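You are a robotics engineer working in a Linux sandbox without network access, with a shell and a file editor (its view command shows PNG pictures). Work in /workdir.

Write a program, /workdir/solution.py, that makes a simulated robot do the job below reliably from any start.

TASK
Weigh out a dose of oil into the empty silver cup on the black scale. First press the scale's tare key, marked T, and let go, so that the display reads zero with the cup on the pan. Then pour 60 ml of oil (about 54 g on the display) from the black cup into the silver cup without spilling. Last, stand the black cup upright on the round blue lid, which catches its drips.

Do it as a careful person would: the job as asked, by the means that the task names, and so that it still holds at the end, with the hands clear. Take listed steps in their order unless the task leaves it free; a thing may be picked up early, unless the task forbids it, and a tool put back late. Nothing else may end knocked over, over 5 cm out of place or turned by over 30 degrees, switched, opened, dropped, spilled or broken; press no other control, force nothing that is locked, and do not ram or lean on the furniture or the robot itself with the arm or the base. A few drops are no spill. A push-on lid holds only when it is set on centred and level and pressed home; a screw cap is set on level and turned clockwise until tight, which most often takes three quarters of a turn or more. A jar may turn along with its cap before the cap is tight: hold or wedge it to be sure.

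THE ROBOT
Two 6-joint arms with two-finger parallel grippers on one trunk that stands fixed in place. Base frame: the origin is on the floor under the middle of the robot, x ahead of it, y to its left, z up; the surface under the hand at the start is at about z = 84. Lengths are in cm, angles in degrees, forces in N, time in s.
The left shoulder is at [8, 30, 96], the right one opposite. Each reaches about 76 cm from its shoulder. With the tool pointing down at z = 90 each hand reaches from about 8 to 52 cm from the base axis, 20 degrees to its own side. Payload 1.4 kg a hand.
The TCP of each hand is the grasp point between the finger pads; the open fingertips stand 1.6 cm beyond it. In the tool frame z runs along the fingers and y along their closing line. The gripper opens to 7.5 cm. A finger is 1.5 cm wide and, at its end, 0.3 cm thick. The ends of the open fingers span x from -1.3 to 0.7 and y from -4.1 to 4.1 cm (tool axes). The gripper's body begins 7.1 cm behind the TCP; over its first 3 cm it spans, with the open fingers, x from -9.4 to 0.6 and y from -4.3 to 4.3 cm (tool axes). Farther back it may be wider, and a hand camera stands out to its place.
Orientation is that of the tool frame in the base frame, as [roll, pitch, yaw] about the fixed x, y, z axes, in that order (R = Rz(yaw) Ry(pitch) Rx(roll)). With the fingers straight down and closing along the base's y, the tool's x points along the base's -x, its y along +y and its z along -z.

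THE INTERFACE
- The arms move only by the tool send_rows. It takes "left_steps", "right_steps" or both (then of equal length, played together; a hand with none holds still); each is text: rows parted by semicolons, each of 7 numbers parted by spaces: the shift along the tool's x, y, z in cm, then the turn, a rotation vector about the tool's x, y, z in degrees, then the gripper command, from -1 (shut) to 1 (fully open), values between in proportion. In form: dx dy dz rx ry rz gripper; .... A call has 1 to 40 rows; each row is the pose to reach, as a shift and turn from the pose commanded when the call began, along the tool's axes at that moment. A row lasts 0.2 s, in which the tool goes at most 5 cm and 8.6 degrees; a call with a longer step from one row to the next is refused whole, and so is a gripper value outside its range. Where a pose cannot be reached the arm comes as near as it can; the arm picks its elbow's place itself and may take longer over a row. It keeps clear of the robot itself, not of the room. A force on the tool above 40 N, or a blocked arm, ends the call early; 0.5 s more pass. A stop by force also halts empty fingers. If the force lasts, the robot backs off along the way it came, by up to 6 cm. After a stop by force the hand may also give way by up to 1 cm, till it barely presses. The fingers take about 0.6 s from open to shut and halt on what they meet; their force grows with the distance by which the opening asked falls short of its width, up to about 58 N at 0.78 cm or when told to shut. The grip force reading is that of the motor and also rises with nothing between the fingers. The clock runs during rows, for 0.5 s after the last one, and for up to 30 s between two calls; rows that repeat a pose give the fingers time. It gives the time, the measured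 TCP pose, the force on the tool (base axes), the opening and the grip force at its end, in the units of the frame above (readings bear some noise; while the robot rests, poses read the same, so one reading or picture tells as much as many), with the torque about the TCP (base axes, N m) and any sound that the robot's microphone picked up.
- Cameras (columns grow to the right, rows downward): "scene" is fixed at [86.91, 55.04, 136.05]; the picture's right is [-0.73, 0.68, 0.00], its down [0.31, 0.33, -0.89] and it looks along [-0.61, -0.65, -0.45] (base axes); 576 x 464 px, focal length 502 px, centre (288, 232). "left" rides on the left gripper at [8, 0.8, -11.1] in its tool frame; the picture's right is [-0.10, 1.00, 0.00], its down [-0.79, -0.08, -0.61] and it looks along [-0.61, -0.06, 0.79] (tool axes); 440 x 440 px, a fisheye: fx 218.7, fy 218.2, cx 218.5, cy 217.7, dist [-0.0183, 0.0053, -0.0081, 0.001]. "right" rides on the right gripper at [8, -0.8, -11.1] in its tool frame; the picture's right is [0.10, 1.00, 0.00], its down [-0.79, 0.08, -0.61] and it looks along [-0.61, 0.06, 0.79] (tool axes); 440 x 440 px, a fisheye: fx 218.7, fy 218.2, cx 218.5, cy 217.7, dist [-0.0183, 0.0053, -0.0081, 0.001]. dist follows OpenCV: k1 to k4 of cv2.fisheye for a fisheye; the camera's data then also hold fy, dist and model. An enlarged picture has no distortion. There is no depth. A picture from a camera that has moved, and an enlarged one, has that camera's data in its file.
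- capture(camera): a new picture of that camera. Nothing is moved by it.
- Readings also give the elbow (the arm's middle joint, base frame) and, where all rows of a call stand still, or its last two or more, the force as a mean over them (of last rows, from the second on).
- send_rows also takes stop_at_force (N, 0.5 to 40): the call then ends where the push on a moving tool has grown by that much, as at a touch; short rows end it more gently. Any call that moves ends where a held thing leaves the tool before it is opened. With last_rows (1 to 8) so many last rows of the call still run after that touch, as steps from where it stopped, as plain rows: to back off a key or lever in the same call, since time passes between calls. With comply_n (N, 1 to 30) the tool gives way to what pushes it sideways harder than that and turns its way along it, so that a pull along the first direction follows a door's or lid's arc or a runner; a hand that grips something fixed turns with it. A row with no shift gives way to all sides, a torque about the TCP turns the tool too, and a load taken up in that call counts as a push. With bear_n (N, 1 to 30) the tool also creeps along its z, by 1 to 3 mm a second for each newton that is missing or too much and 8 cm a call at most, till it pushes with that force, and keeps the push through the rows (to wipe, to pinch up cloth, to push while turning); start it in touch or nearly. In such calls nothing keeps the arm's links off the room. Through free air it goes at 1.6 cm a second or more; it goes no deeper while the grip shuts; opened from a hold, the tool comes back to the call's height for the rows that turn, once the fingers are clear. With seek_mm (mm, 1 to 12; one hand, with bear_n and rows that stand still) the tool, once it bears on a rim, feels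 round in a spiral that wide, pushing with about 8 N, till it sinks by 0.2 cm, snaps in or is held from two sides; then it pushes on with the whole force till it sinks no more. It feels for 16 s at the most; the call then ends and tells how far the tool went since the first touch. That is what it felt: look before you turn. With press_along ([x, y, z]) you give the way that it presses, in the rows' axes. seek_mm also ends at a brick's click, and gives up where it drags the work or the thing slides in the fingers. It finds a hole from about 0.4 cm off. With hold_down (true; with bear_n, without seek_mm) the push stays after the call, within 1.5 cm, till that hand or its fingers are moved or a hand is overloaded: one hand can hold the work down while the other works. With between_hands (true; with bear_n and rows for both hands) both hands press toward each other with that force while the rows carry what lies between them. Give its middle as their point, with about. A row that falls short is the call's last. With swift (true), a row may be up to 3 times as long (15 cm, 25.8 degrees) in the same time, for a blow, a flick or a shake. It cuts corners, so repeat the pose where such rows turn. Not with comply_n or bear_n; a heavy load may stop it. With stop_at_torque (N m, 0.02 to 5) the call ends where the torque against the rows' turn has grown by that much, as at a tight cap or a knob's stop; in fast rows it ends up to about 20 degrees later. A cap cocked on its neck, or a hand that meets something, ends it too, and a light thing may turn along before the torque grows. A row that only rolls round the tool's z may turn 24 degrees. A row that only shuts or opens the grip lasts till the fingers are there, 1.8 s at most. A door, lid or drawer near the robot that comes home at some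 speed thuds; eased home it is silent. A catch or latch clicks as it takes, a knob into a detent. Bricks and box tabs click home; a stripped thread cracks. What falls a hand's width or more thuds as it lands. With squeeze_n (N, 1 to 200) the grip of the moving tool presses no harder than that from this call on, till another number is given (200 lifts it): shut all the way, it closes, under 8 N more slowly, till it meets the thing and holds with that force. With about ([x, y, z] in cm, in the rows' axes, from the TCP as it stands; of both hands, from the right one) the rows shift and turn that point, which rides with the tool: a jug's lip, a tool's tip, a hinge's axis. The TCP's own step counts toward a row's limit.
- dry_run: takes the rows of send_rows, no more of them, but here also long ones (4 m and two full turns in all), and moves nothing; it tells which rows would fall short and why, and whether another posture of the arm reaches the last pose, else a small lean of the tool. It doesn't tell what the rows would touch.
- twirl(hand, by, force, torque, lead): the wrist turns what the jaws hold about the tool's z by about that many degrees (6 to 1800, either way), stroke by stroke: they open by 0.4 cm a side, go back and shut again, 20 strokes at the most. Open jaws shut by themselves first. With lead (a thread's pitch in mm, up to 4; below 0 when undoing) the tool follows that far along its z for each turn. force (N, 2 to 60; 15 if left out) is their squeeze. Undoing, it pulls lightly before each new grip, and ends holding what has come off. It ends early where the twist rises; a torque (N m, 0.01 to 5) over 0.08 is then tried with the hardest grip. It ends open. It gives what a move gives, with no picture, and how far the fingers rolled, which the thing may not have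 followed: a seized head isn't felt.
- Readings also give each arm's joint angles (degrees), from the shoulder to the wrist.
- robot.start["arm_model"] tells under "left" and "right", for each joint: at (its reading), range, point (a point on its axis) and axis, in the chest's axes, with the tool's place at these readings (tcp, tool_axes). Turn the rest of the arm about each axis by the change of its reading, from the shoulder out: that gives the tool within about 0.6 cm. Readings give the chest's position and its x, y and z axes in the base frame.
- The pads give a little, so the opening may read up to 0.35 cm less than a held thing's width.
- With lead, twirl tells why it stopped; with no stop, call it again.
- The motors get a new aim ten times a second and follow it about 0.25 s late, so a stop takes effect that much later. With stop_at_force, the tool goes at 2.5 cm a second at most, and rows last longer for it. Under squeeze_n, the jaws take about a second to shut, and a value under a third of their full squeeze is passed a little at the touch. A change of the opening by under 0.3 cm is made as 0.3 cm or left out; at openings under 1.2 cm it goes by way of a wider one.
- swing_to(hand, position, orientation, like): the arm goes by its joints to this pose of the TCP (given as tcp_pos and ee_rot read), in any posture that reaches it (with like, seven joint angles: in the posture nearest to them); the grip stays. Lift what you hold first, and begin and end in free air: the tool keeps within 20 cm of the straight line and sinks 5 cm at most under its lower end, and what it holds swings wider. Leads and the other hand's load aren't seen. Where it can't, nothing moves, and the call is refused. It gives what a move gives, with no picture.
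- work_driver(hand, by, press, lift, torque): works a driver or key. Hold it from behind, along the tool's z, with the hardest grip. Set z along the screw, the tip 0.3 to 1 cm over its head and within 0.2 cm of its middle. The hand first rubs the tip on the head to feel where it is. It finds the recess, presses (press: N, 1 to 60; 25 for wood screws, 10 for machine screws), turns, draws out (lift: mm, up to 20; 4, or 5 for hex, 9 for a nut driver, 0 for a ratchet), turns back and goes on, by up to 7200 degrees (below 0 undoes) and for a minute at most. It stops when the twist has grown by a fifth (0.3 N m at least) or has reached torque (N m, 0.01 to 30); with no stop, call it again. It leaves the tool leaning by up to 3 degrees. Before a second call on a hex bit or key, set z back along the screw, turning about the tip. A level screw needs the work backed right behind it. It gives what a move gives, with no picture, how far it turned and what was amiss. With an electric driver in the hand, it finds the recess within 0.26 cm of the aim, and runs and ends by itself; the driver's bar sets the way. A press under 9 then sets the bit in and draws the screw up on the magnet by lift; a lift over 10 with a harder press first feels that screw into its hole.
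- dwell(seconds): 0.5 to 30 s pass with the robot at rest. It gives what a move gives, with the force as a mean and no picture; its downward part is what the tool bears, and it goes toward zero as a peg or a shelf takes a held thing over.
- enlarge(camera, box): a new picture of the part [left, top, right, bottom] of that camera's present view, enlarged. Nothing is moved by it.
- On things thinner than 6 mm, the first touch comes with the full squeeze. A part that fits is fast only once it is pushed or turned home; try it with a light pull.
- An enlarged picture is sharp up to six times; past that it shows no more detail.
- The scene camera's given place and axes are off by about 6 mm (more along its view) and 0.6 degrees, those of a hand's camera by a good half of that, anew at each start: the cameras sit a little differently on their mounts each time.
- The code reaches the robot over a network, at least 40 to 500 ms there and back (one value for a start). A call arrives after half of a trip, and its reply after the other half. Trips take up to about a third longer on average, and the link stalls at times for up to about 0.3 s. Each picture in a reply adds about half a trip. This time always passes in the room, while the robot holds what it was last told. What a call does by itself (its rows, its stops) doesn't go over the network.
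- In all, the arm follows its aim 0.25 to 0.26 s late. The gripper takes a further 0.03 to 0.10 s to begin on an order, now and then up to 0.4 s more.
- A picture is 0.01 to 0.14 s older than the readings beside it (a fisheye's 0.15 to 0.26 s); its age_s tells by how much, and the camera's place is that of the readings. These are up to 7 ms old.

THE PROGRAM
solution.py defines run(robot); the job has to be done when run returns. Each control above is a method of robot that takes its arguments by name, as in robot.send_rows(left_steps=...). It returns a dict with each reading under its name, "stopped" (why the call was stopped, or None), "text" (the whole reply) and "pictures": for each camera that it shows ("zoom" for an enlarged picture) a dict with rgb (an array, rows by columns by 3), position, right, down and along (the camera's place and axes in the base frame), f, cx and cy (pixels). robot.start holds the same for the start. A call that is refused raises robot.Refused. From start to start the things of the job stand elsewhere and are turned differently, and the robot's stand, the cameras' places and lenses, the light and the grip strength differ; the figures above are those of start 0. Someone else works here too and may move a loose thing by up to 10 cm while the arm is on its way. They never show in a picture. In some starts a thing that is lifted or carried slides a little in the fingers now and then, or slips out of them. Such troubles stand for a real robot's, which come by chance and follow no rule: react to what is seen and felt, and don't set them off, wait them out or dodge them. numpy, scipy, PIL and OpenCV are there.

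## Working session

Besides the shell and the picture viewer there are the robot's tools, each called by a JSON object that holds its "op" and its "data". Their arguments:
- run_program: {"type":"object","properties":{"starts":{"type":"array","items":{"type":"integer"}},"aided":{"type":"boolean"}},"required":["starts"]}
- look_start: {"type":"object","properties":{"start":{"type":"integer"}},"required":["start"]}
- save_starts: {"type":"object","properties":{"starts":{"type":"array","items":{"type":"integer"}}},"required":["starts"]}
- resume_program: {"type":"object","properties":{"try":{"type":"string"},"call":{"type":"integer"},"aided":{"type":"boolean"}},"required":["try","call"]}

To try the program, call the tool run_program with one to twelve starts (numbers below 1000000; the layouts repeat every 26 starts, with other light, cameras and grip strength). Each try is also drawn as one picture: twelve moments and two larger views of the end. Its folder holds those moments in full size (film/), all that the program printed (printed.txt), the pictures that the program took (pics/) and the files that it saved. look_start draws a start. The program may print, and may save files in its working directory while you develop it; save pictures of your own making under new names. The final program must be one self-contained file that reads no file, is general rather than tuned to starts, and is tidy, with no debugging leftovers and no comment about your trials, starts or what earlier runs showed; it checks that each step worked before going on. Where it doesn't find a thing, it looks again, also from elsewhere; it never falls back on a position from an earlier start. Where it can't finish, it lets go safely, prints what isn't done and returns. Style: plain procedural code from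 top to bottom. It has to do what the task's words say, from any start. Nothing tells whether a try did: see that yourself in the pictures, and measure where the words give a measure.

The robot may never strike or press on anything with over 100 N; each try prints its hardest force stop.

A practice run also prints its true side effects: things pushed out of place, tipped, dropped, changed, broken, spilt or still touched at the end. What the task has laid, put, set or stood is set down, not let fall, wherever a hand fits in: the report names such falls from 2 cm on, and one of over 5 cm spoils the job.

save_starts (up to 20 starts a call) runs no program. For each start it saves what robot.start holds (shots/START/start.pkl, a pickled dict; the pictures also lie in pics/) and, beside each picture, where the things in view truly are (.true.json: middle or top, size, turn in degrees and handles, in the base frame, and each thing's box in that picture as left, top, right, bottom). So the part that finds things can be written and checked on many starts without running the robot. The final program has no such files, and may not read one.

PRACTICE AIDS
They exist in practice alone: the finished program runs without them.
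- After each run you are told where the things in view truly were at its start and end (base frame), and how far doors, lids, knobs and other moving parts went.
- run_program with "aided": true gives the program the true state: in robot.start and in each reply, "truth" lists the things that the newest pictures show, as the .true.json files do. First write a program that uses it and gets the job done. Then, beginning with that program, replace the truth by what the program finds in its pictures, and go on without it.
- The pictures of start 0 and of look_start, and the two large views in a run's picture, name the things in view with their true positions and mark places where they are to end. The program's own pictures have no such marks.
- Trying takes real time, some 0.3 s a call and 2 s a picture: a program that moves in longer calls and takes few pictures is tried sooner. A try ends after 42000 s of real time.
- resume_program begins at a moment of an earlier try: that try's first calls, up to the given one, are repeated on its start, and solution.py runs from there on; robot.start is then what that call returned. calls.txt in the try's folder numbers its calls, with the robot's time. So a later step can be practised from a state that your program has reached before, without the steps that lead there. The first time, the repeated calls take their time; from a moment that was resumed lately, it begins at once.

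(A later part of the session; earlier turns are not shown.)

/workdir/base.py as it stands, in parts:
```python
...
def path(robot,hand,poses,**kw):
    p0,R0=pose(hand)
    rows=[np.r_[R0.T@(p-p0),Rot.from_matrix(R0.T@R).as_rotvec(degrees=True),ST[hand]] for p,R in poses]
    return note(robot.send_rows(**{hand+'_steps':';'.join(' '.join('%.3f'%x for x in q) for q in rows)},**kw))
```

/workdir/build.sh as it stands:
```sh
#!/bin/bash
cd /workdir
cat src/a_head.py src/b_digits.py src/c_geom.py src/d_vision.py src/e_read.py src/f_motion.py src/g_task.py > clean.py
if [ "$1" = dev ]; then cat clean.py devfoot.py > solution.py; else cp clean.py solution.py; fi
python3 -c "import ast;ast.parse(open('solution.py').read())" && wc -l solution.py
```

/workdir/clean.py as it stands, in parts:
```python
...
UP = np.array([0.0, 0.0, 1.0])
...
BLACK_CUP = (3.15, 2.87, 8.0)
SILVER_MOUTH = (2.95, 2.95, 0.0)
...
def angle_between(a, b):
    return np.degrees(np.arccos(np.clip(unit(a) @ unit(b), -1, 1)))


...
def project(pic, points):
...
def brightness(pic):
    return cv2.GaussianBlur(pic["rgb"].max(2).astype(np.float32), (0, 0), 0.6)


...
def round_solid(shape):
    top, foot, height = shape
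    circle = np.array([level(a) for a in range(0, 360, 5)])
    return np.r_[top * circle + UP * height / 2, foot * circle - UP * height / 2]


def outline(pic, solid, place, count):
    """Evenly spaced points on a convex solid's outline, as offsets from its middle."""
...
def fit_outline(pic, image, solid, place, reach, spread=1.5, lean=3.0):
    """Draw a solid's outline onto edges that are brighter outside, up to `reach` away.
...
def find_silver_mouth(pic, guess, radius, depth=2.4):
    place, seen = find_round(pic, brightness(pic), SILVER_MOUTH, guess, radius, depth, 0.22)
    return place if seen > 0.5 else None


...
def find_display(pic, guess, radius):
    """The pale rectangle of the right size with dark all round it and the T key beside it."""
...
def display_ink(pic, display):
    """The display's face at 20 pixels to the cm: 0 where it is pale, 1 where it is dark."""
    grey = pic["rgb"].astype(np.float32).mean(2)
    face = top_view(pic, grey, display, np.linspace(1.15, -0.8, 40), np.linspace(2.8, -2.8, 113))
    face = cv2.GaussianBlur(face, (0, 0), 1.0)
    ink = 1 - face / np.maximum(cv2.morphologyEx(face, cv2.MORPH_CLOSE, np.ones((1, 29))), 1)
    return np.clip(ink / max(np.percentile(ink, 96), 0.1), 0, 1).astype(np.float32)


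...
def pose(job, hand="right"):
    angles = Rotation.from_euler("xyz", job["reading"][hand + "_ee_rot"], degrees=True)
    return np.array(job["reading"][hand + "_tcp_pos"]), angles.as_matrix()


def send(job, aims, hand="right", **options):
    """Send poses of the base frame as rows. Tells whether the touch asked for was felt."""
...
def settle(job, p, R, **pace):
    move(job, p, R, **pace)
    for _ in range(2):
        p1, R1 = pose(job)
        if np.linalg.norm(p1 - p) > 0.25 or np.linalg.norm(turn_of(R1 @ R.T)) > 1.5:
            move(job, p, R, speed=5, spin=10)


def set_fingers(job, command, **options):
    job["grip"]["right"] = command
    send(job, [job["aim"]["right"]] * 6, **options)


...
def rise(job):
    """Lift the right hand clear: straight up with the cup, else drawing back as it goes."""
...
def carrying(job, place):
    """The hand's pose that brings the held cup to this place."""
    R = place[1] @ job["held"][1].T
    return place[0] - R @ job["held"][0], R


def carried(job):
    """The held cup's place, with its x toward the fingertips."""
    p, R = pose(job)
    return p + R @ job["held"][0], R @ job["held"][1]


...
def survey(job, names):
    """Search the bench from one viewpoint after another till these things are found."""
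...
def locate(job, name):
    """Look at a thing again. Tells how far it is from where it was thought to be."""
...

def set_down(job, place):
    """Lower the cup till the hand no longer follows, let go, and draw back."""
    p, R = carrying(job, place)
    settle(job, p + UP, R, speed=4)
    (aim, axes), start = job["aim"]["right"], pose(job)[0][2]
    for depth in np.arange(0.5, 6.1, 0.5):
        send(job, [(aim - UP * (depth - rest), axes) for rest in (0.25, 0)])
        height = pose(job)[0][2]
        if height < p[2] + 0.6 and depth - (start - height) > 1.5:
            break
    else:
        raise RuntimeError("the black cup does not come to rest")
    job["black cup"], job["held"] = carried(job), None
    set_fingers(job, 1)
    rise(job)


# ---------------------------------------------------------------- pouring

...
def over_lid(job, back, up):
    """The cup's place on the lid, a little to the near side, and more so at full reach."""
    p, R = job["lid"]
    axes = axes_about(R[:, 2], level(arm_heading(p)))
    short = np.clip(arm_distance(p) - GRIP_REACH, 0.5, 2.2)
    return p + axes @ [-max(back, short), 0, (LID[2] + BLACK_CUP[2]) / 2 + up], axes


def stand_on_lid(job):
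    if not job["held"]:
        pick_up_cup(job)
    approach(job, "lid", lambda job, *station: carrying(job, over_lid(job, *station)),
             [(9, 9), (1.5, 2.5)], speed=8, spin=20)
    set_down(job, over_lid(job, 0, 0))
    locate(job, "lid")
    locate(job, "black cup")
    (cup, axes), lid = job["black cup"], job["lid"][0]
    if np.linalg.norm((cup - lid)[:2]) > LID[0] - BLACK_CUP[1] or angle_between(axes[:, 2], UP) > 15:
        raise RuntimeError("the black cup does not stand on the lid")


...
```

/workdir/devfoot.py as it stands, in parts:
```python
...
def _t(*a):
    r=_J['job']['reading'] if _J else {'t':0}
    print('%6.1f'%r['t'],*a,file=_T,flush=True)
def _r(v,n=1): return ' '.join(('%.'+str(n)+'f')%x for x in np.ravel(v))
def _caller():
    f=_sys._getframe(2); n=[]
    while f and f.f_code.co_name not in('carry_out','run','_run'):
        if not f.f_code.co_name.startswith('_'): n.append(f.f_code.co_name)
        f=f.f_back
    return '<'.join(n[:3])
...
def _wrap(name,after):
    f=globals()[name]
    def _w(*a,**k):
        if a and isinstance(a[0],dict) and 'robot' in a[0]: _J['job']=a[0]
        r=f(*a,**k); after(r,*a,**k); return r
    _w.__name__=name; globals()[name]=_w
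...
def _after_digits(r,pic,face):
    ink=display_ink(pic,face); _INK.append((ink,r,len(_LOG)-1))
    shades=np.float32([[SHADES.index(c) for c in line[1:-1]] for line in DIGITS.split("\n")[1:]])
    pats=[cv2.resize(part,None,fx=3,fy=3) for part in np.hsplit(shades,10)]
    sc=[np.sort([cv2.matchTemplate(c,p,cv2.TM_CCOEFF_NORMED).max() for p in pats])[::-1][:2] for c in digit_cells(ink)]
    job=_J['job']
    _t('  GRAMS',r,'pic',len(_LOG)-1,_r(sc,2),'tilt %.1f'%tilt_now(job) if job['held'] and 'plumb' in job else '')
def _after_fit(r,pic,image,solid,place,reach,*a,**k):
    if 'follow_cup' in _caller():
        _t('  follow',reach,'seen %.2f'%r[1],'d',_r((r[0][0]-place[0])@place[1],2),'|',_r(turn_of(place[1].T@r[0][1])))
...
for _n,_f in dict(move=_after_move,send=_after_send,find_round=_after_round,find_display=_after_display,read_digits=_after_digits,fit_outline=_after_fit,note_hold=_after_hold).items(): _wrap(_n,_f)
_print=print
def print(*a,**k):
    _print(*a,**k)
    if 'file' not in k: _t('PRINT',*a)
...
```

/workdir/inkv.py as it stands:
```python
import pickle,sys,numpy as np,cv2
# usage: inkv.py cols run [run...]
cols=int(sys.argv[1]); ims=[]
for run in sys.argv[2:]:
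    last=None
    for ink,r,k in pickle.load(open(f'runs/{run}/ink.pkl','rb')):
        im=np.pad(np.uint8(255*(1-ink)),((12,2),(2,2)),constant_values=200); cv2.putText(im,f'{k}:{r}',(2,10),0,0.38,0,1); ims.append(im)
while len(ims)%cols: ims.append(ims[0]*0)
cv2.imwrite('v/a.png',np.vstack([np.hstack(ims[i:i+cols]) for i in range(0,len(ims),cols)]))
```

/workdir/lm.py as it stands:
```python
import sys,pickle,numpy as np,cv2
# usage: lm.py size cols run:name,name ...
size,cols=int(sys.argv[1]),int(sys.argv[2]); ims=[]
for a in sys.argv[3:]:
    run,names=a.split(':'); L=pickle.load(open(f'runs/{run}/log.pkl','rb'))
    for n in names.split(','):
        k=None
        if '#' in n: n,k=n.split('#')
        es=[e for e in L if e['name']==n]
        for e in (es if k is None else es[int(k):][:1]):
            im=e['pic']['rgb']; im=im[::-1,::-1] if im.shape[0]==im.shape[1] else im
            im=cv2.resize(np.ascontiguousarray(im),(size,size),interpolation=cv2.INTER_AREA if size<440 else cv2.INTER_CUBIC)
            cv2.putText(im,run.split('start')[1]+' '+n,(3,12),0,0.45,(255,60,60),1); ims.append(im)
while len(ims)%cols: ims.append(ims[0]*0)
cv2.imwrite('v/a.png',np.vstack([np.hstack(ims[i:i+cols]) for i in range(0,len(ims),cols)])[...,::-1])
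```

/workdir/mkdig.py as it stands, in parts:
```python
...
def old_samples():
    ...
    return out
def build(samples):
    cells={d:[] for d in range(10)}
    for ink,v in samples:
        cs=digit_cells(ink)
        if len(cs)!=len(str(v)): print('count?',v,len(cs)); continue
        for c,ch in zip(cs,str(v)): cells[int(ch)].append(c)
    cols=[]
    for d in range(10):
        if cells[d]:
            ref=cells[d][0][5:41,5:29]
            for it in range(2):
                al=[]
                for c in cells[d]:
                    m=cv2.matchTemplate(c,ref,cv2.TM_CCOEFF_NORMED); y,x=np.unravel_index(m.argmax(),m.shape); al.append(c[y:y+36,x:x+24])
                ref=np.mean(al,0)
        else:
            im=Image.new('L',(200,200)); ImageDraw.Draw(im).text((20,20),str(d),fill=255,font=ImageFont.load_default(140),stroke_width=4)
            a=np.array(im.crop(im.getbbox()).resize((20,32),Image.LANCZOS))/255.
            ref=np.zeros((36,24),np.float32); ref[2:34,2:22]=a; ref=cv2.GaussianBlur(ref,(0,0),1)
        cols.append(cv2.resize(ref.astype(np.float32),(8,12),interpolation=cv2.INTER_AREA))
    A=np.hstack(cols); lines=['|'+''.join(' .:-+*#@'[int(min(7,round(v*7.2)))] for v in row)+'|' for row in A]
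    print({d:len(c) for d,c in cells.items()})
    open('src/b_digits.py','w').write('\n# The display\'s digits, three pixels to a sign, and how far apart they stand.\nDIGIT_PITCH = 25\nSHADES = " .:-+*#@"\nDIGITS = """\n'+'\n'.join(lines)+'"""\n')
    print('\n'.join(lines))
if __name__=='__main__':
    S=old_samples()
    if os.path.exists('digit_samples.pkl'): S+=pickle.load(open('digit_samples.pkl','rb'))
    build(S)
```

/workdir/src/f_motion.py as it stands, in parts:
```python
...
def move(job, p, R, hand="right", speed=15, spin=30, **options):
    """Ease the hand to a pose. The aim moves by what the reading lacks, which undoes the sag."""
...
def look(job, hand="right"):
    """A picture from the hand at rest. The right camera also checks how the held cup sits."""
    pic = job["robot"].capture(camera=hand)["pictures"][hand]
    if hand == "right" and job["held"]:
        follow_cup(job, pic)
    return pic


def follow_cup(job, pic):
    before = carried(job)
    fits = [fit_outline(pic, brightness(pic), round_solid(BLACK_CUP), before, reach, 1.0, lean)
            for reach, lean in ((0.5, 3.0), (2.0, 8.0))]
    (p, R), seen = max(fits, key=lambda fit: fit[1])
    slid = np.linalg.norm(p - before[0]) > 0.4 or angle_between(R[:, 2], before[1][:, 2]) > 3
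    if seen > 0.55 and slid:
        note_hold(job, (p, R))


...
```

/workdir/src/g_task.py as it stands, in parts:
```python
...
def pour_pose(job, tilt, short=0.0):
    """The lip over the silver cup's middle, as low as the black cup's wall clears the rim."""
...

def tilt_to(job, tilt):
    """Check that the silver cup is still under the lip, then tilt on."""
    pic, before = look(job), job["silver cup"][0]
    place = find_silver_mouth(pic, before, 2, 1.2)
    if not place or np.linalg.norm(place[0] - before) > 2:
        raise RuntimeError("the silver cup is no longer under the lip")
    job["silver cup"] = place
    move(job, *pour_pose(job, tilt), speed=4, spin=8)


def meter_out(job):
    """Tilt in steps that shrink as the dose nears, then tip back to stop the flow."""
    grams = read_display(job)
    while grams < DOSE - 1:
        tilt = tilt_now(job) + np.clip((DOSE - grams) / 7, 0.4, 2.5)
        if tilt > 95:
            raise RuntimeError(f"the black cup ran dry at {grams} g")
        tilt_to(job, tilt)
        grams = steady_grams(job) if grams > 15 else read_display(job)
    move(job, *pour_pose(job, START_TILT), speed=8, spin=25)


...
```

View /workdir/v/a.png

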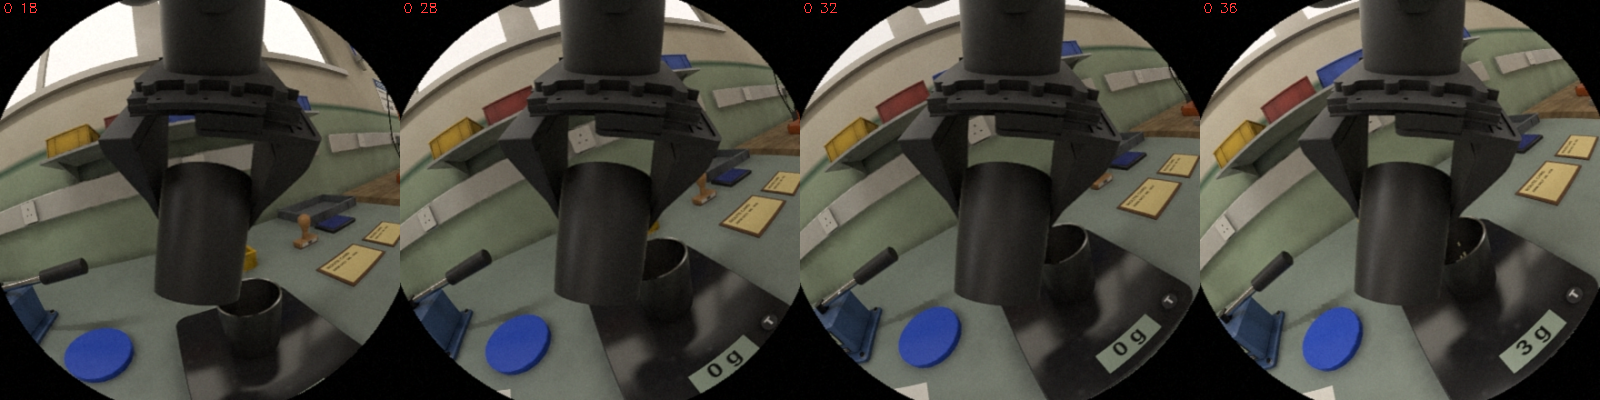

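```bash
cd /workdir && cat > t2.py <<'E'
import pickle,sys
exec(open('clean.py').read())
L=pickle.load(open(f'runs/{sys.argv[1]}/log.pkl','rb'))
for spread in (0.08,0.2):
  place=None; out=[]
  for e in L:
    pic=e['pic']
    if not e['held'] or 'dist' not in pic or 'watch' in e['who']: continue
    job={'reading':e['read'],'held':e['held']}
    if 'locate' in e['who']:
        place=find_silver_mouth(pic,np.array([50,-12,93.5]),4); print('start',np.round(place[0],1)) if place else 0
    elif 'tilt_to' in e['who']:
        cup=carried(job); image=brightness(pic)
        cv2.fillConvexPoly(image,np.int32(project(pic,cup[0]+outline(pic,1.06*round_solid(BLACK_CUP),cup,40))),0)
        place,seen=fit_outline(pic,image,round_solid(SILVER_MOUTH),place,0.6,spread,0.5)
        far=fit_outline(pic,image,round_solid(SILVER_MOUTH),(place[0]+[2,2,0],place[1]),0.6,spread,0.5)[1]
        print('  %s %.0f'%(e['name'],angle_between(cup[1][:,2],UP)),np.round(place[0],1),'%.2f (%.2f)'%(seen,far),end=';')
    if int(e['name'])>62: break
  print()
E
python3 t2.py 009_start0
```

```text
start [ 50.  -12.2  93.6]
  18 26 [ 50.1 -12.1  93.7] 0.65 (0.13);  20 28 [ 50.1 -12.1  93.7] 0.72 (0.11);  22 31 [ 50.1 -12.1  93.6] 0.62 (0.04);  24 33 [ 50.1 -12.   93.6] 0.64 (0.03);  26 35 [ 50.  -12.   93.6] 0.58 (0.00);  28 38 [ 50.  -12.   93.5] 0.46 (0.01);  30 41 [ 50.1 -11.8  93.5] 0.47 (0.04);  32 43 [ 50.1 -11.9  93.6] 0.55 (0.02);  34 45 [ 50.  -11.9  93.5] 0.53 (0.03);  36 48 [ 50.  -11.9  93.5] 0.40 (0.06);start [ 50.  -12.   93.6]
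  42 26 [ 50.1 -12.1  93.7] 0.67 (0.17);  44 28 [ 50.1 -12.1  93.7] 0.68 (0.05);  46 30 [ 50.  -12.   93.6] 0.63 (0.04);  48 33 [ 50.  -12.   93.6] 0.60 (0.02);  50 35 [ 50.  -12.   93.6] 0.55 (0.02);  52 38 [ 50.  -11.9  93.6] 0.51 (0.02);  54 40 [ 50.  -12.   93.6] 0.51 (0.02);  56 43 [ 50.  -11.9  93.5] 0.50 (0.02);  58 45 [ 50.  -11.9  93.5] 0.51 (0.03);  60 48 [ 50.  -11.8  93.5] 0.41 (0.05);start [ 49.8 -11.8  93.6]
  66 26 [ 49.9 -12.   93.9] 0.75 (0.15);
start [ 50.  -12.2  93.6]
  18 26 [ 50.  -12.1  93.7] 0.65 (0.23);  20 28 [ 50.  -12.   93.8] 0.73 (0.12);  22 31 [ 50.  -12.   93.7] 0.63 (0.02);  24 33 [ 50.  -11.9  93.7] 0.64 (0.03);  26 35 [ 49.9 -11.9  93.7] 0.58 (0.04);  28 38 [ 49.9 -11.9  93.7] 0.46 (0.04);  30 41 [ 49.9 -11.7  93.6] 0.47 (0.09);  32 43 [ 49.9 -11.8  93.7] 0.55 (0.01);  34 45 [ 49.9 -11.9  93.7] 0.53 (0.04);  36 48 [ 49.8 -11.9  93.6] 0.40 (0.08);start [ 50.  -12.   93.6]
  42 26 [ 50.  -12.1  93.7] 0.67 (0.20);  44 28 [ 50.  -12.   93.7] 0.68 (0.17);  46 30 [ 50.  -12.   93.7] 0.63 (0.04);  48 33 [ 49.9 -11.9  93.7] 0.60 (0.03);  50 35 [ 49.9 -11.9  93.7] 0.54 (0.07);  52 38 [ 49.9 -11.9  93.7] 0.51 (0.04);  54 40 [ 49.9 -11.9  93.6] 0.51 (0.03);  56 43 [ 49.8 -11.9  93.6] 0.49 (0.07);  58 45 [ 49.9 -11.8  93.6] 0.51 (0.09);  60 48 [ 49.9 -11.7  93.6] 0.40 (0.11);start [ 49.8 -11.8  93.6]
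  66 26 [ 49.9 -12.   93.9] 0.75 (0.14);
```

```bash
cd /workdir && python3 - <<'E'
s=open('/workdir/src/g_task.py').read()
old=s[s.index('def tilt_to'):s.index('def meter_out')]
new='''def tilt_to(job, tilt):
    """Follow the part of the silver cup's mouth that shows beside the black cup, and tilt on."""
    pic = look(job)
    image, cup = brightness(pic), carried(job)
    hidden = project(pic, cup[0] + outline(pic, 1.06 * round_solid(BLACK_CUP), cup, 40))
    cv2.fillConvexPoly(image, np.int32(hidden), 0)
    place, seen = fit_outline(pic, image, round_solid(SILVER_MOUTH), job["silver cup"], 0.6, 0.1, 0.5)
    if seen < 0.15:
        raise RuntimeError("the silver cup is no longer under the lip")
    job["silver cup"] = place
    move(job, *pour_pose(job, tilt), speed=4, spin=8)


'''
s=s.replace(old,new)
open('/workdir/src/g_task.py','w').write(s)
s=open('/workdir/src/f_motion.py').read()
s=s.replace("> 0.4 or angle_between(R[:, 2], before[1][:, 2]) > 3","> 0.25 or angle_between(R[:, 2], before[1][:, 2]) > 2")
open('/workdir/src/f_motion.py','w').write(s)
s=open('/workdir/devfoot.py').read()
s=s.replace("""    if 'follow_cup' in _caller():""","""    if _caller().startswith('tilt_to'): _t('  track seen %.2f'%r[1],_r(r[0][0]))
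    if 'follow_cup' in _caller() and reach>1:""")
open('/workdir/devfoot.py','w').write(s)
E
./build.sh dev
```

```text
820 solution.py
```

{"op": "run_program", "data": {"starts": [0], "aided": true}}

```text
start 0: the program ran to its end; ended at 154 s after 154 calls; force stops 0; side effects: none; picture: runs/010_start0/film.png
truly, at the start (base frame, cm): kitchen scale tare button middle [39.4, -17.5, 85.9], slid to -0.0 (shut 0.0, open 0.2); drip cup middle [41.8, 2.6, 88.0], turned -139.0 degrees; oil cup middle [49.8, -12.0, 89.3], turned 0.0 degrees; grease tub lid middle [55.0, 9.0, 84.6], turned 0.0 degrees; drill chart middle [39.0, 20.0, 84.0], its own corners [[32.2, 9.1, 84.0], [46.9, 9.9, 84.0], [45.8, 30.9, 84.0], [31.1, 30.1, 84.0]], 100% lying open; route card pasted on hardboard middle [55.0, -36.0, 84.2], turned -86.0 degrees; counting scale middle [48.0, -12.0, 84.9], turned -90.0 degrees; clutch tester lever middle [61.0, 18.6, 95.4], turned to -0.0 degrees (shut 0.0, open 70.0); route card pasted on hardboard middle [55.0, -52.0, 84.2], turned -86.0 degrees; rubber stamp middle [70.0, -36.0, 87.9], turned -90.0 degrees; test report middle [39.5, -63.0, 84.0], its own corners [[31.7, -73.2, 84.0], [46.5, -73.8, 84.0], [47.3, -52.8, 84.0], [32.5, -52.2, 84.0]], 100% lying open; flange nut middle [73.2, -18.0, 85.2], turned -79.0 degrees; ink pad middle [72.0, -50.0, 84.7], turned -90.0 degrees; flange nut middle [73.2, -12.0, 85.2], turned -87.0 degrees; nut tray middle [76.0, -12.0, 86.0], turned -90.0 degrees; flange nut middle [78.8, -18.0, 85.2], turned -78.0 degrees
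truly, at the end (base frame, cm): kitchen scale tare button middle [39.4, -17.5, 85.9], slid to -0.0 (shut 0.0, open 0.2); drip cup middle [55.7, 9.4, 89.2], turned -144.0 degrees; oil cup middle [49.8, -12.0, 89.3], turned 0.0 degrees; grease tub lid middle [55.0, 9.0, 84.6], turned 0.0 degrees; clutch tester lever middle [61.0, 18.6, 95.4], turned to -0.0 degrees (shut 0.0, open 70.0); counting scale middle [48.0, -12.0, 84.9], turned -90.0 degrees; drill chart middle [39.0, 20.0, 84.0], its own corners [[32.2, 9.1, 84.0], [46.9, 9.9, 84.0], [45.8, 30.9, 84.0], [31.1, 30.1, 84.0]], 100% lying open; flange nut middle [73.2, -6.0, 85.2], turned -70.0 degrees; flange nut middle [73.2, -12.0, 85.2], turned -87.0 degrees; flange nut middle [78.8, -6.0, 85.2], turned -110.0 degrees; nut tray middle [76.0, -12.0, 86.0], turned -90.0 degrees; flange nut middle [73.2, -18.0, 85.2], turned -79.0 degrees; flange nut middle [78.8, -12.0, 85.2], turned -92.0 degrees; flange nut middle [78.8, -18.0, 85.2], turned -78.0 degrees; route card pasted on hardboard middle [55.0, -36.0, 84.2], turned -86.0 degrees
truly, parts that move: kitchen scale tare button slides from 0 (shut) to 2 (open) mm: -0 at the start, -0 to 0.2 on the way, -0 at the end; clutch tester lever turns from 0 (shut) to 70 (open) degrees: -0 at the start, -0 to -0 on the way, -0 at the end; inspection bench middle drawer slides from 0 (shut) to 380 (open) mm: 0 at the start, 0 to 0 on the way, 0 at the end; inspection bench right drawer slides from 0 (shut) to 380 (open) mm: 0 at the start, 0 to 0 on the way, 0 at the end
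The display reads 53 g.
Done.
```

```bash
cd /workdir; grep -vE "follow|  pic " runs/010_start0/trace.txt | awk '$1>72' | cut -c1-125; python3 inkv.py 12 010_start0
```

```text
  73.2 move r 48.0 -8.9 101.1 | err 0.01 -0.04 0.02 | -0.4 -0.1 0.1 | sag -0.5 -0.2 -0.8 | F -1 0 -0 | w 6.16 tilt_to<meter_o
  73.2   GRAMS 0 pic 25 0.97 0.78 tilt 34.7
  73.2   track seen 0.53 49.8 -11.9 93.8
  74.9 move r 48.0 -8.9 100.8 | err -0.15 -0.11 -0.38 | -0.2 0.5 0.0 | sag -0.6 -0.3 -1.1 | F -3 -1 -2 | w 6.16 tilt_to<meter
  74.9   GRAMS 0 pic 27 0.97 0.78 tilt 37.4
  74.9   track seen 0.49 49.8 -11.8 93.7
  76.5 move r 48.0 -8.9 100.4 | err -0.03 -0.05 -0.04 | -0.2 -0.2 0.1 | sag -0.6 -0.4 -1.2 | F -1 0 -2 | w 6.16 tilt_to<meter
  76.5   GRAMS 0 pic 29 0.97 0.78 tilt 39.6
  76.5   track seen 0.50 49.8 -11.8 93.7
  78.2 move r 48.0 -8.9 100.2 | err 0.00 0.01 -0.06 | 0.3 0.1 -0.1 | sag -0.6 -0.4 -1.2 | F -3 -0 -3 | w 6.16 tilt_to<meter_o
  78.2   GRAMS 0 pic 31 0.96 0.78 tilt 42.4
  78.2   track seen 0.51 49.8 -11.8 93.8
  79.8 move r 48.0 -8.9 99.9 | err -0.02 0.08 -0.03 | -0.1 0.1 -0.3 | sag -0.7 -0.3 -1.3 | F -3 0 -3 | w 6.16 tilt_to<meter_o
  79.8   GRAMS 0 pic 33 0.96 0.78 tilt 44.8
  79.8   track seen 0.43 49.7 -11.8 93.7
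  81.5 move r 48.0 -9.0 99.7 | err 0.04 -0.07 0.06 | 0.0 -0.0 0.1 | sag -0.6 -0.4 -1.2 | F -3 0 -3 | w 6.16 tilt_to<meter_out
  81.5   GRAMS 3 pic 35 0.94 0.73 tilt 47.3
  81.5   track seen 0.51 49.7 -11.8 93.7
  83.1 move r 48.1 -9.0 99.5 | err 0.03 -0.02 0.06 | 0.1 -0.0 0.0 | sag -0.6 -0.4 -1.2 | F -4 -0 -2 | w 6.16 tilt_to<meter_ou
  83.1   GRAMS 9 pic 37 0.95 0.79 tilt 49.9
  83.1   track seen 0.49 49.7 -11.8 93.7
  84.8 move r 48.1 -9.0 99.4 | err 0.09 0.02 0.26 | 0.1 -0.5 -0.2 | sag -0.5 -0.4 -0.9 | F -2 -0 -0 | w 6.16 tilt_to<meter_ou
  84.8   GRAMS 15 pic 39 0.96 0.71 0.86 0.68 tilt 52.2
  84.8   track seen 0.49 49.7 -11.8 93.7
  86.4 move r 48.1 -9.1 99.2 | err -0.01 0.04 -0.21 | -0.1 0.1 0.1 | sag -0.5 -0.3 -1.1 | F -3 -1 -2 | w 6.16 tilt_to<meter_o
  86.4   GRAMS 22 pic 41 0.91 0.69 0.88 0.68 tilt 54.7
  86.4   track seen 0.41 49.7 -11.8 93.7
  88.1 move r 48.1 -9.2 99.1 | err 0.02 0.02 0.06 | 0.3 -0.0 0.0 | sag -0.5 -0.3 -1.0 | F -2 0 -2 | w 6.16 tilt_to<meter_out<
  88.1   GRAMS 30 pic 43 0.94 0.72 0.92 0.77 tilt 57.4
  89.8   GRAMS 35 pic 44 0.93 0.73 0.87 0.67 tilt 57.4
  91.5   GRAMS 37 pic 45 0.95 0.73 0.95 0.67 tilt 57.4
  93.2   GRAMS 37 pic 46 0.95 0.74 0.95 0.67 tilt 57.4
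  93.2   track seen 0.36 49.7 -11.8 93.6
  94.9 move r 48.2 -9.2 99.0 | err 0.03 -0.00 0.10 | -0.1 -0.4 0.0 | sag -0.5 -0.3 -0.9 | F -4 0 -2 | w 6.16 tilt_to<meter_ou
  94.9   GRAMS 40 pic 48 0.92 0.60 0.91 0.80 tilt 59.5
  96.6   GRAMS 45 pic 49 0.94 0.67 0.83 0.67 tilt 59.5
  98.3   GRAMS 45 pic 50 0.92 0.60 0.88 0.81 tilt 59.6
  98.3   track seen 0.36 49.7 -11.8 93.6
  99.8 move r 48.2 -9.3 98.9 | err -0.01 -0.01 -0.03 | -0.2 -0.2 0.1 | sag -0.4 -0.3 -1.0 | F -4 -1 -3 | w 6.16 tilt_to<meter
  99.8   GRAMS 47 pic 52 0.95 0.68 0.94 0.67 tilt 60.6
 101.5   GRAMS 49 pic 53 0.95 0.63 0.92 0.74 tilt 60.6
 103.2   GRAMS 50 pic 54 0.87 0.66 0.91 0.75 tilt 60.6
 104.9   GRAMS 51 pic 55 0.85 0.67 0.93 0.60 tilt 60.6
 106.6   GRAMS 51 pic 56 0.85 0.67 0.93 0.60 tilt 60.6
 106.6   track seen 0.32 49.7 -11.8 93.6
 107.8 move r 48.2 -9.3 98.9 | err 0.04 0.05 0.04 | 0.1 -0.1 -0.3 | sag -0.4 -0.3 -0.9 | F -3 -1 -2 | w 6.12 tilt_to<meter_ou
 107.8   GRAMS 52 pic 58 0.87 0.70 0.90 0.66 tilt 61.1
 109.5   GRAMS 53 pic 59 0.87 0.69 0.91 0.74 tilt 61.1
 111.2   GRAMS 54 pic 60 0.82 0.62 0.90 0.61 tilt 61.1
 113.0   GRAMS 52 pic 61 0.87 0.70 0.90 0.67 tilt 61.2
 114.7   GRAMS 52 pic 62 0.87 0.70 0.91 0.66 tilt 61.2
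 114.7   track seen 0.35 49.7 -11.8 93.6
 115.9 move r 48.2 -9.3 98.9 | err 0.06 0.02 0.05 | 0.3 -0.0 -0.1 | sag -0.3 -0.3 -0.8 | F -3 -1 -2 | w 6.12 tilt_to<meter_ou
 115.9   GRAMS 52 pic 64 0.87 0.70 0.90 0.66 tilt 61.8
 117.7   GRAMS 53 pic 65 0.88 0.70 0.91 0.74 tilt 61.8
 119.4   GRAMS 53 pic 66 0.87 0.69 0.91 0.74 tilt 61.8
 122.7 move r 47.8 -8.9 103.4 | err -0.05 -0.02 -1.16 | -0.0 2.2 0.2 | sag -0.3 -0.3 -2.0 | F 2 1 -1 | w 6.12 meter_out<pour
 122.7   GRAMS 53 pic 67 0.87 0.69 0.91 0.73 tilt 26.2
 124.4   GRAMS 53 pic 68 0.87 0.70 0.91 0.73 tilt 26.2
 124.4 PRINT The display reads 53 g.
 127.3 move r 45.4 -5.1 101.8 | err 0.15 0.23 1.30 | 1.2 -1.5 0.3 | sag -0.2 -0.1 -0.7 | F -1 0 1 | w 6.12 pour
 132.2 move l 34.0 30.0 106.0 | err -0.10 -0.31 0.03 | -0.5 -0.1 -0.5 | sag -0.0 0.0 -0.3 | F -4 -1 -2 | w 6.12 park<pour
 137.0 move r 48.8 5.1 100.7 | err -0.37 -0.15 -0.54 | -0.9 0.4 -0.5 | sag -0.6 -0.3 -1.2 | F -4 -3 -2 | w 6.12 settle<approa
 138.3 move r 48.8 5.1 100.7 | err -0.02 -0.06 -0.26 | -0.5 0.1 0.0 | sag -0.6 -0.3 -1.5 | F -8 -6 -3 | w 6.12 settle<approac
 139.3 move r 48.8 5.1 100.7 | err 0.06 -0.00 -0.07 | -0.3 -0.1 0.1 | sag -0.5 -0.3 -1.6 | F -3 -2 -1 | w 6.12 settle<approac
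 139.3   find lid r 4 seen 1.00 56.5 9.7 86.1 | d 0.0 -0.5 1.0 | lean 0.3 -2.8 -0.1
 142.0 move r 54.6 8.9 95.1 | err -0.23 0.04 0.04 | -0.1 0.4 0.2 | sag -0.8 -0.3 -1.5 | F -0 0 -1 | w 6.12 settle<approach<st
 142.0   find lid r 4 seen 0.88 56.0 9.5 86.0 | d -0.5 -0.2 -0.2 | lean 0.5 -2.8 -0.2
 143.7 move r 55.0 9.3 93.5 | err -0.06 -0.11 -0.00 | -0.0 0.0 0.0 | sag -0.8 -0.4 -1.5 | F -5 -3 -1 | w 6.12 settle<set_down
 144.7 send 55.07 9.32 93.12 | sag -0.7 -0.3 -1.4 | -1.9 2.4 0.3 | F -4 -2 0 | w 6.12 ([85.6, 93.7], 1) set_down<stand_on_lid
 145.7 send 55.21 9.46 93.20 | sag -0.5 -0.2 -0.9 | -1.4 1.8 0.4 | F -1 -1 0 | w 6.12 ([85.7, 93.8], 0) set_down<stand_on_lid
 146.6 send 55.26 9.49 92.79 | sag -0.5 -0.1 -0.8 | -1.4 1.8 0.4 | F -4 -2 2 | w 6.12 ([85.4, 93.4], 0) set_down<stand_on_lid
 147.6 send 55.41 9.58 92.66 | sag -0.3 -0.1 -0.4 | -1.0 1.4 0.4 | F -1 1 2 | w 6.12 ([85.2, 93.3], 1) set_down<stand_on_lid
 148.6 send 55.51 9.71 92.70 | sag -0.2 0.1 0.1 | -0.3 0.5 0.4 | F -2 -0 2 | w 6.12 ([85.2, 93.4], 2) set_down<stand_on_lid
 150.6 send 55.51 9.70 92.70 | sag -0.2 0.1 0.1 | -0.3 0.5 0.3 | F -0 1 1 | w 7.49 ([85.2, 93.2], 0) set_fingers<set_down<sta
 153.7 move r 50.7 5.9 102.0 | err 0.45 0.14 -0.89 | 0.0 0.0 0.0 | sag 0.2 0.2 -0.8 | F 4 3 -1 | w 7.49 rise<set_down<stand_o
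 153.7   find lid r 4 seen 0.62 56.3 9.5 86.1 | d 0.3 0.0 0.1 | lean -0.0 -2.4 -0.1
 153.7   find cup r 4 seen 0.92 56.6 9.7 90.9 | d 0.6 0.0 0.2 | lean 1.3 -2.9 -0.1
 153.7 PRINT Done.
```

View /workdir/v/a.png

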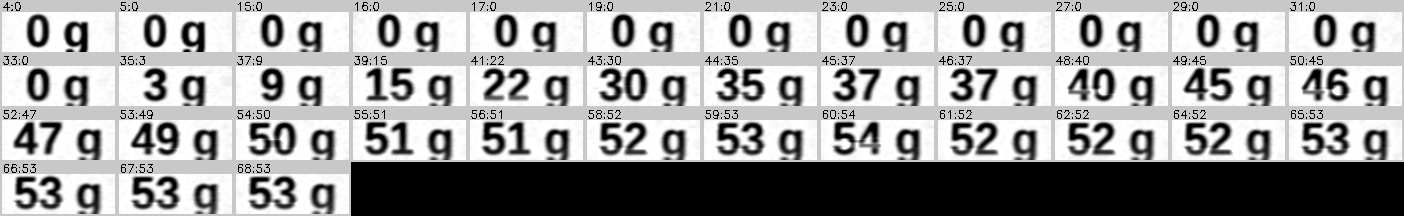

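View /workdir/runs/010_start0/film.png

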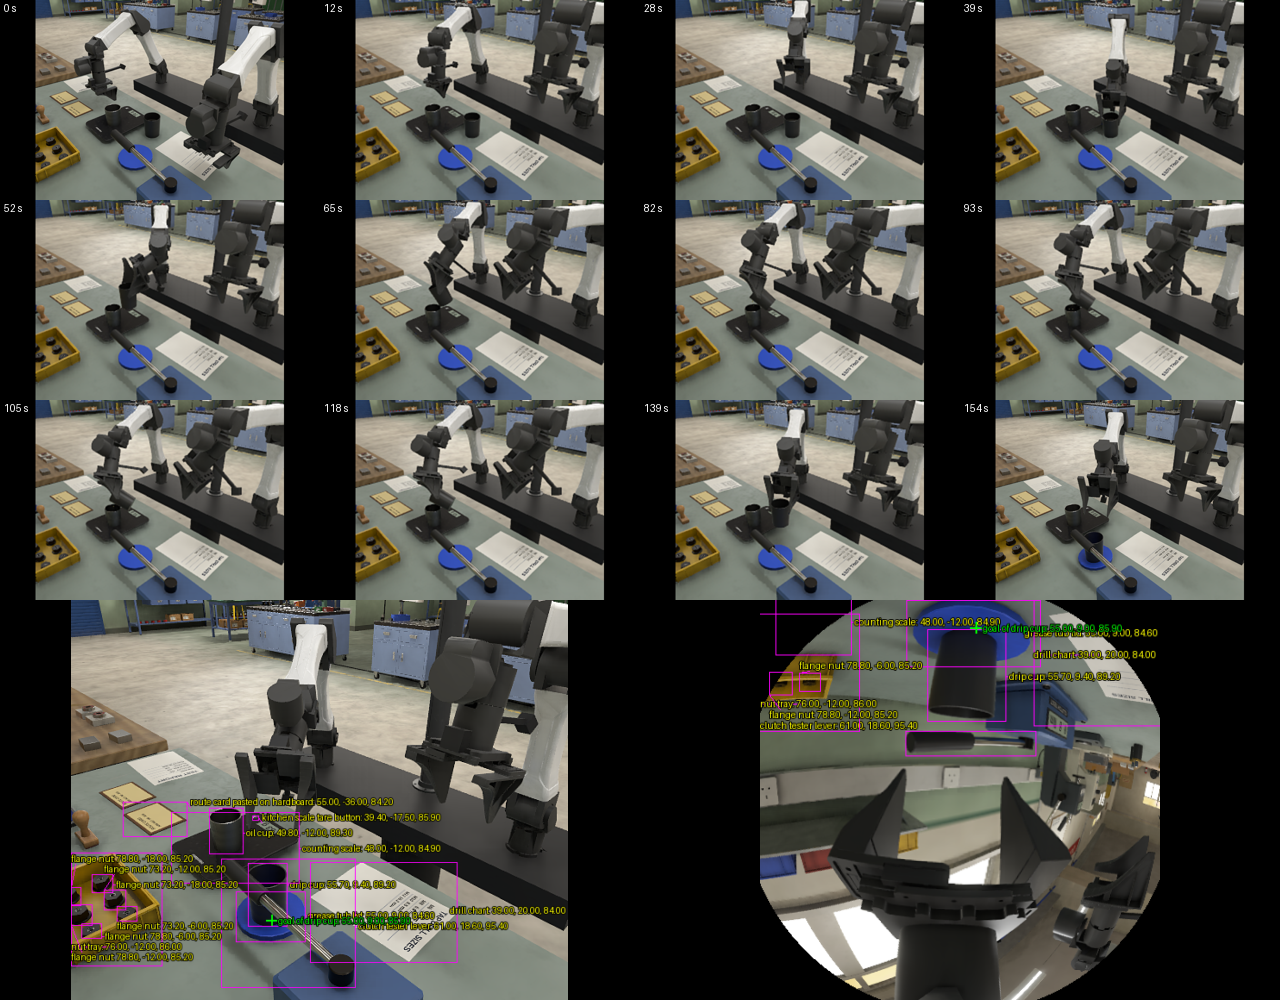

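```bash
cd /workdir && python3 - <<'E'
import pickle
L=pickle.load(open('runs/010_start0/log.pkl','rb'))
for k in (0,57,63,len(L)-1):
    print(k,[t for t in L[k]['truth'] if 'cup' in t['name'] or 'oil' in t['name']])
E
ls runs/010_start0 runs/010_start0/film; python3 lm.py 440 3 010_start0:51,57,63
```

```text
0 [{'name': 'drip cup', 'centre': [41.8, 2.6, 88.0], 'size': [6.4, 6.2, 8.0], 'yaw': -139.0, 'tilt': 0, 'foot_top_z': [84.0, 92.0]}, {'name': 'oil cup', 'centre': [49.8, -12.0, 89.3], 'size': [6.4, 6.2, 7.0], 'yaw': 0.0, 'tilt': 0, 'foot_top_z': [85.8, 92.8]}]
57 [{'name': 'drip cup', 'centre': [47.3, -8.0, 97.3], 'size': [6.4, 6.2, 8.0], 'yaw': -176.0, 'tilt': 63, 'foot_top_z': [91.5, 103.1]}, {'name': 'oil cup', 'centre': [49.8, -12.0, 89.3], 'size': [6.4, 6.2, 7.0], 'yaw': 0.0, 'tilt': 0, 'foot_top_z': [85.8, 92.8]}]
63 [{'name': 'drip cup', 'centre': [47.3, -8.0, 97.4], 'size': [6.4, 6.2, 8.0], 'yaw': -176.0, 'tilt': 63, 'foot_top_z': [91.6, 103.2]}, {'name': 'oil cup', 'centre': [49.8, -12.0, 89.3], 'size': [6.4, 6.2, 7.0], 'yaw': 0.0, 'tilt': 0, 'foot_top_z': [85.8, 92.8]}]
72 [{'name': 'drip cup', 'centre': [55.7, 9.4, 89.2], 'size': [6.4, 6.2, 8.0], 'yaw': -144.0, 'tilt': 0, 'foot_top_z': [85.2, 93.2]}, {'name': 'oil cup', 'centre': [49.8, -12.0, 89.3], 'size': [6.4, 6.2, 7.0], 'yaw': 0.0, 'tilt': 0, 'foot_top_z': [85.8, 92.8]}]
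runs/010_start0:
calls.txt
film
film.png
ink.pkl
log.pkl
pics
printed.txt
solution.py
trace.txt

runs/010_start0/film:
00_0s.png
01_12s.png
02_28s.png
03_39s.png
04_52s.png
05_65s.png
06_82s.png
07_93s.png
08_105s.png
09_118s.png
10_139s.png
11_154s.png
```

View /workdir/v/a.png

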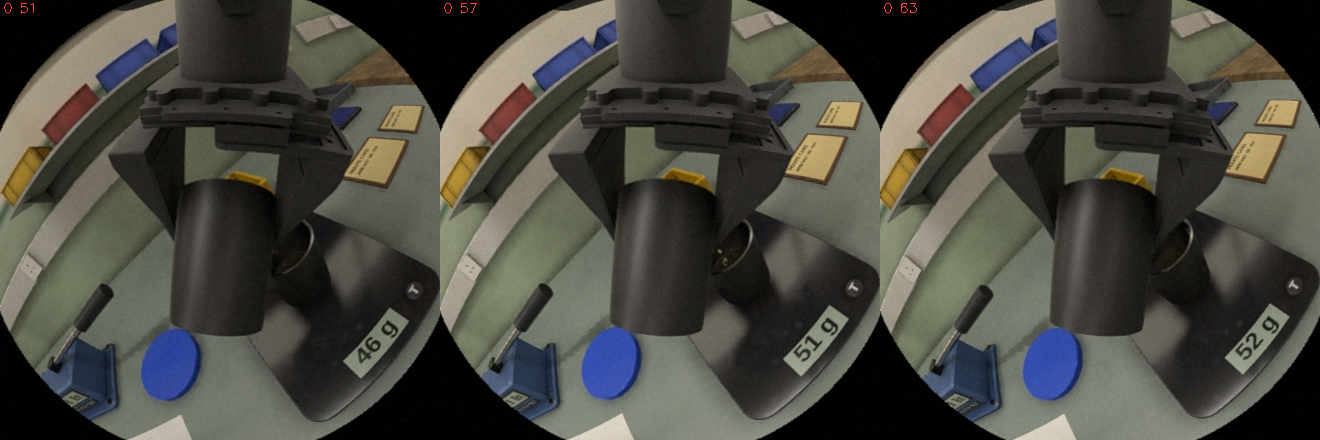

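```bash
cd /workdir && python3 - <<'E'
s=open('src/e_read.py').read()
s=s.replace("np.ones((1, 29))","np.ones((31, 31))")
open('src/e_read.py','w').write(s)
s=open('devfoot.py').read()
s=s.replace("_INK.append((ink,r,len(_LOG)-1))","_INK.append((ink,r,len(_LOG)-1)); _LOG[-1]['face']=face")
s=s.replace("_print=print","""import os as _os
_EXTRA=EXTRA_FLAG
def _after_read(r,job):
    if _EXTRA and job['held'] and r and job['watch'][0]=='left':
        lp=[e for e in _LOG if e['who'].startswith('look<watch_display')][-1]['pic']
        u=project(lp,job['watch'][2][0]+[10.4,0,6]); job['robot'].enlarge(camera='left',box=[int(u[0]-55),int(u[1]-55),int(u[0]+55),int(u[1]+55)]); _LOG[-1]['who']='stream'
def _after_meter(r,job):
    if _EXTRA:
        for _ in range(8): job['reading']=job['robot'].dwell(seconds=1.0); _rd(job)
_rd=read_display
_wrap('read_display',_after_read); _wrap('meter_out',_after_meter)
_print=print""")
open('devfoot.py','w').write(s)
s=open('build.sh').read()
s=s.replace('cat clean.py devfoot.py > solution.py','cat clean.py devfoot.py | sed "s/EXTRA_FLAG/${2:-0}/" > solution.py')
open('build.sh','w').write(s)
s=open('mkdig.py').read()
s=s.replace("""    S=old_samples()
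    if os.path.exists('digit_samples.pkl'): S+=pickle.load(open('digit_samples.pkl','rb'))
    build(S)""","""    build(all_samples())""")
s=s.replace("def build(samples):","""def all_samples():
    import json
    S=old_samples()
    for run,fix in json.load(open('labels.json')).items():
        L=pickle.load(open(f'runs/{run}/log.pkl','rb')); zeros=0
        for ink,r,k in pickle.load(open(f'runs/{run}/ink.pkl','rb')):
            v=fix.get(str(k),r); zeros+=v==0
            if v is None or (v==0 and zeros>4): continue
            face=L[k].get('face') or find_display(L[k]['pic'],np.array([39.4,-12,85.8]),12)
            S.append((display_ink(L[k]['pic'],face),v))
    return S
def build(samples):""")
open('mkdig.py','w').write(s)
open('labels.json','w').write('{"010_start0":{"50":46}}')

s=open('src/g_task.py').read()
old=s[s.index('def set_down'):s.index('# ---------------------------------------------------------------- pouring')]
new='''def set_down(job, place):
    """Lower the cup till the hand no longer follows, let go, and draw back."""
    p, R = carrying(job, place)
    settle(job, p + UP, R, speed=4)
    (aim, axes), heights = job["aim"]["right"], [np.inf, pose(job)[0][2]]
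    for depth in np.arange(0.5, 6.1, 0.5):
        send(job, [(aim - UP * (depth - rest), axes) for rest in (0.25, 0)])
        heights.append(pose(job)[0][2])
        if heights[-1] < p[2] + 0.5 and heights[-3] - heights[-1] < 0.2:
            break
    else:
        raise RuntimeError("the black cup does not come to rest")
    job["black cup"], job["held"] = carried(job), None
    set_fingers(job, 1)
    rise(job)


'''
s=s.replace(old,new)
s=s.replace("GRIP_REACH, 0.5, 2.2)","GRIP_REACH, 1.0, 2.2)").replace("(1.5, 2.5)]","(2, 2.5)]")
s=s.replace('''    locate(job, "lid")
    locate(job, "black cup")
''','''    survey(job, ["lid", "black cup"])
''')
open('src/g_task.py','w').write(s)
E
python3 mkdig.py && ./build.sh dev 1
```

```text
{0: 18, 1: 7, 2: 8, 3: 15, 4: 9, 5: 16, 6: 1, 7: 4, 8: 0, 9: 3}
|  .:--:.   :--:   :-+-:.  :-+-:.    :--: .-++++-  .:+-:..:------  .::.    :-+-:.|
| .+#@@#- .-#@#-  :#@@@#-.-#@@@#-   .*@@- -@@@@@# .+@@@@+.*@@@@@@ :#@@#:  :#@@@#-|
|.:##++## -##@@- .*@*-*@*.*@*-*@*   -#@@- -@#-:::.:#@++##:-+++*@@ *@++@*..*@#+*@*|
|.-@*..*# :--#@- .++: -@#.-+: -@#  :*#@@- -@*..  .+@*....:   .-#*.##..*#.:#@-.-##|
|.+@+..+@   .*@-     .+@*   .:*@* .+#+*@- -@#*#*:.*@*-+-..   :##-.*#::##.:#@- :#@|
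|.+@+..+@   .*@-    .-##-  .+#@*: :#+:*@- -@@#@@#.*@@@@@*   .+@+. -@@@@+ .*@*:+@@|
|.+@+..+@.  .*@- . .+##-..  -*##+.*#:.*@- :+-::*@.*@#:-##.  :##: .*@**@*. -#@@@@@|
|:+@*..+@.  .*@-...+##-. . . .-##-##**#@#      +@+*@+ .+@:  -@*. :@*..*@:..:+++##|
|:-#*..*@.  .*@-.:-##-.  :+*: :##:*###@@#.:+: .+@*+#+..*@-..*@+  -@+  +@:..::.:##|
|.:*@**@#.:-+#@*+:*@#+++-:*@*+*@# ...:*@+.-##++##.:*#++##: :##-  .##--##..-#*+*@+|
|..-#@@#-.-##@@##:*#####* :*#@@#-    .+#- .+####-  -*###-. :*#:   -#@@#- .:+#@#*:|
|   .--:. .::::::..::::::  .:-:.      ...   .::.    .::.   .::.    .::.    .:::. |
830 solution.py
```

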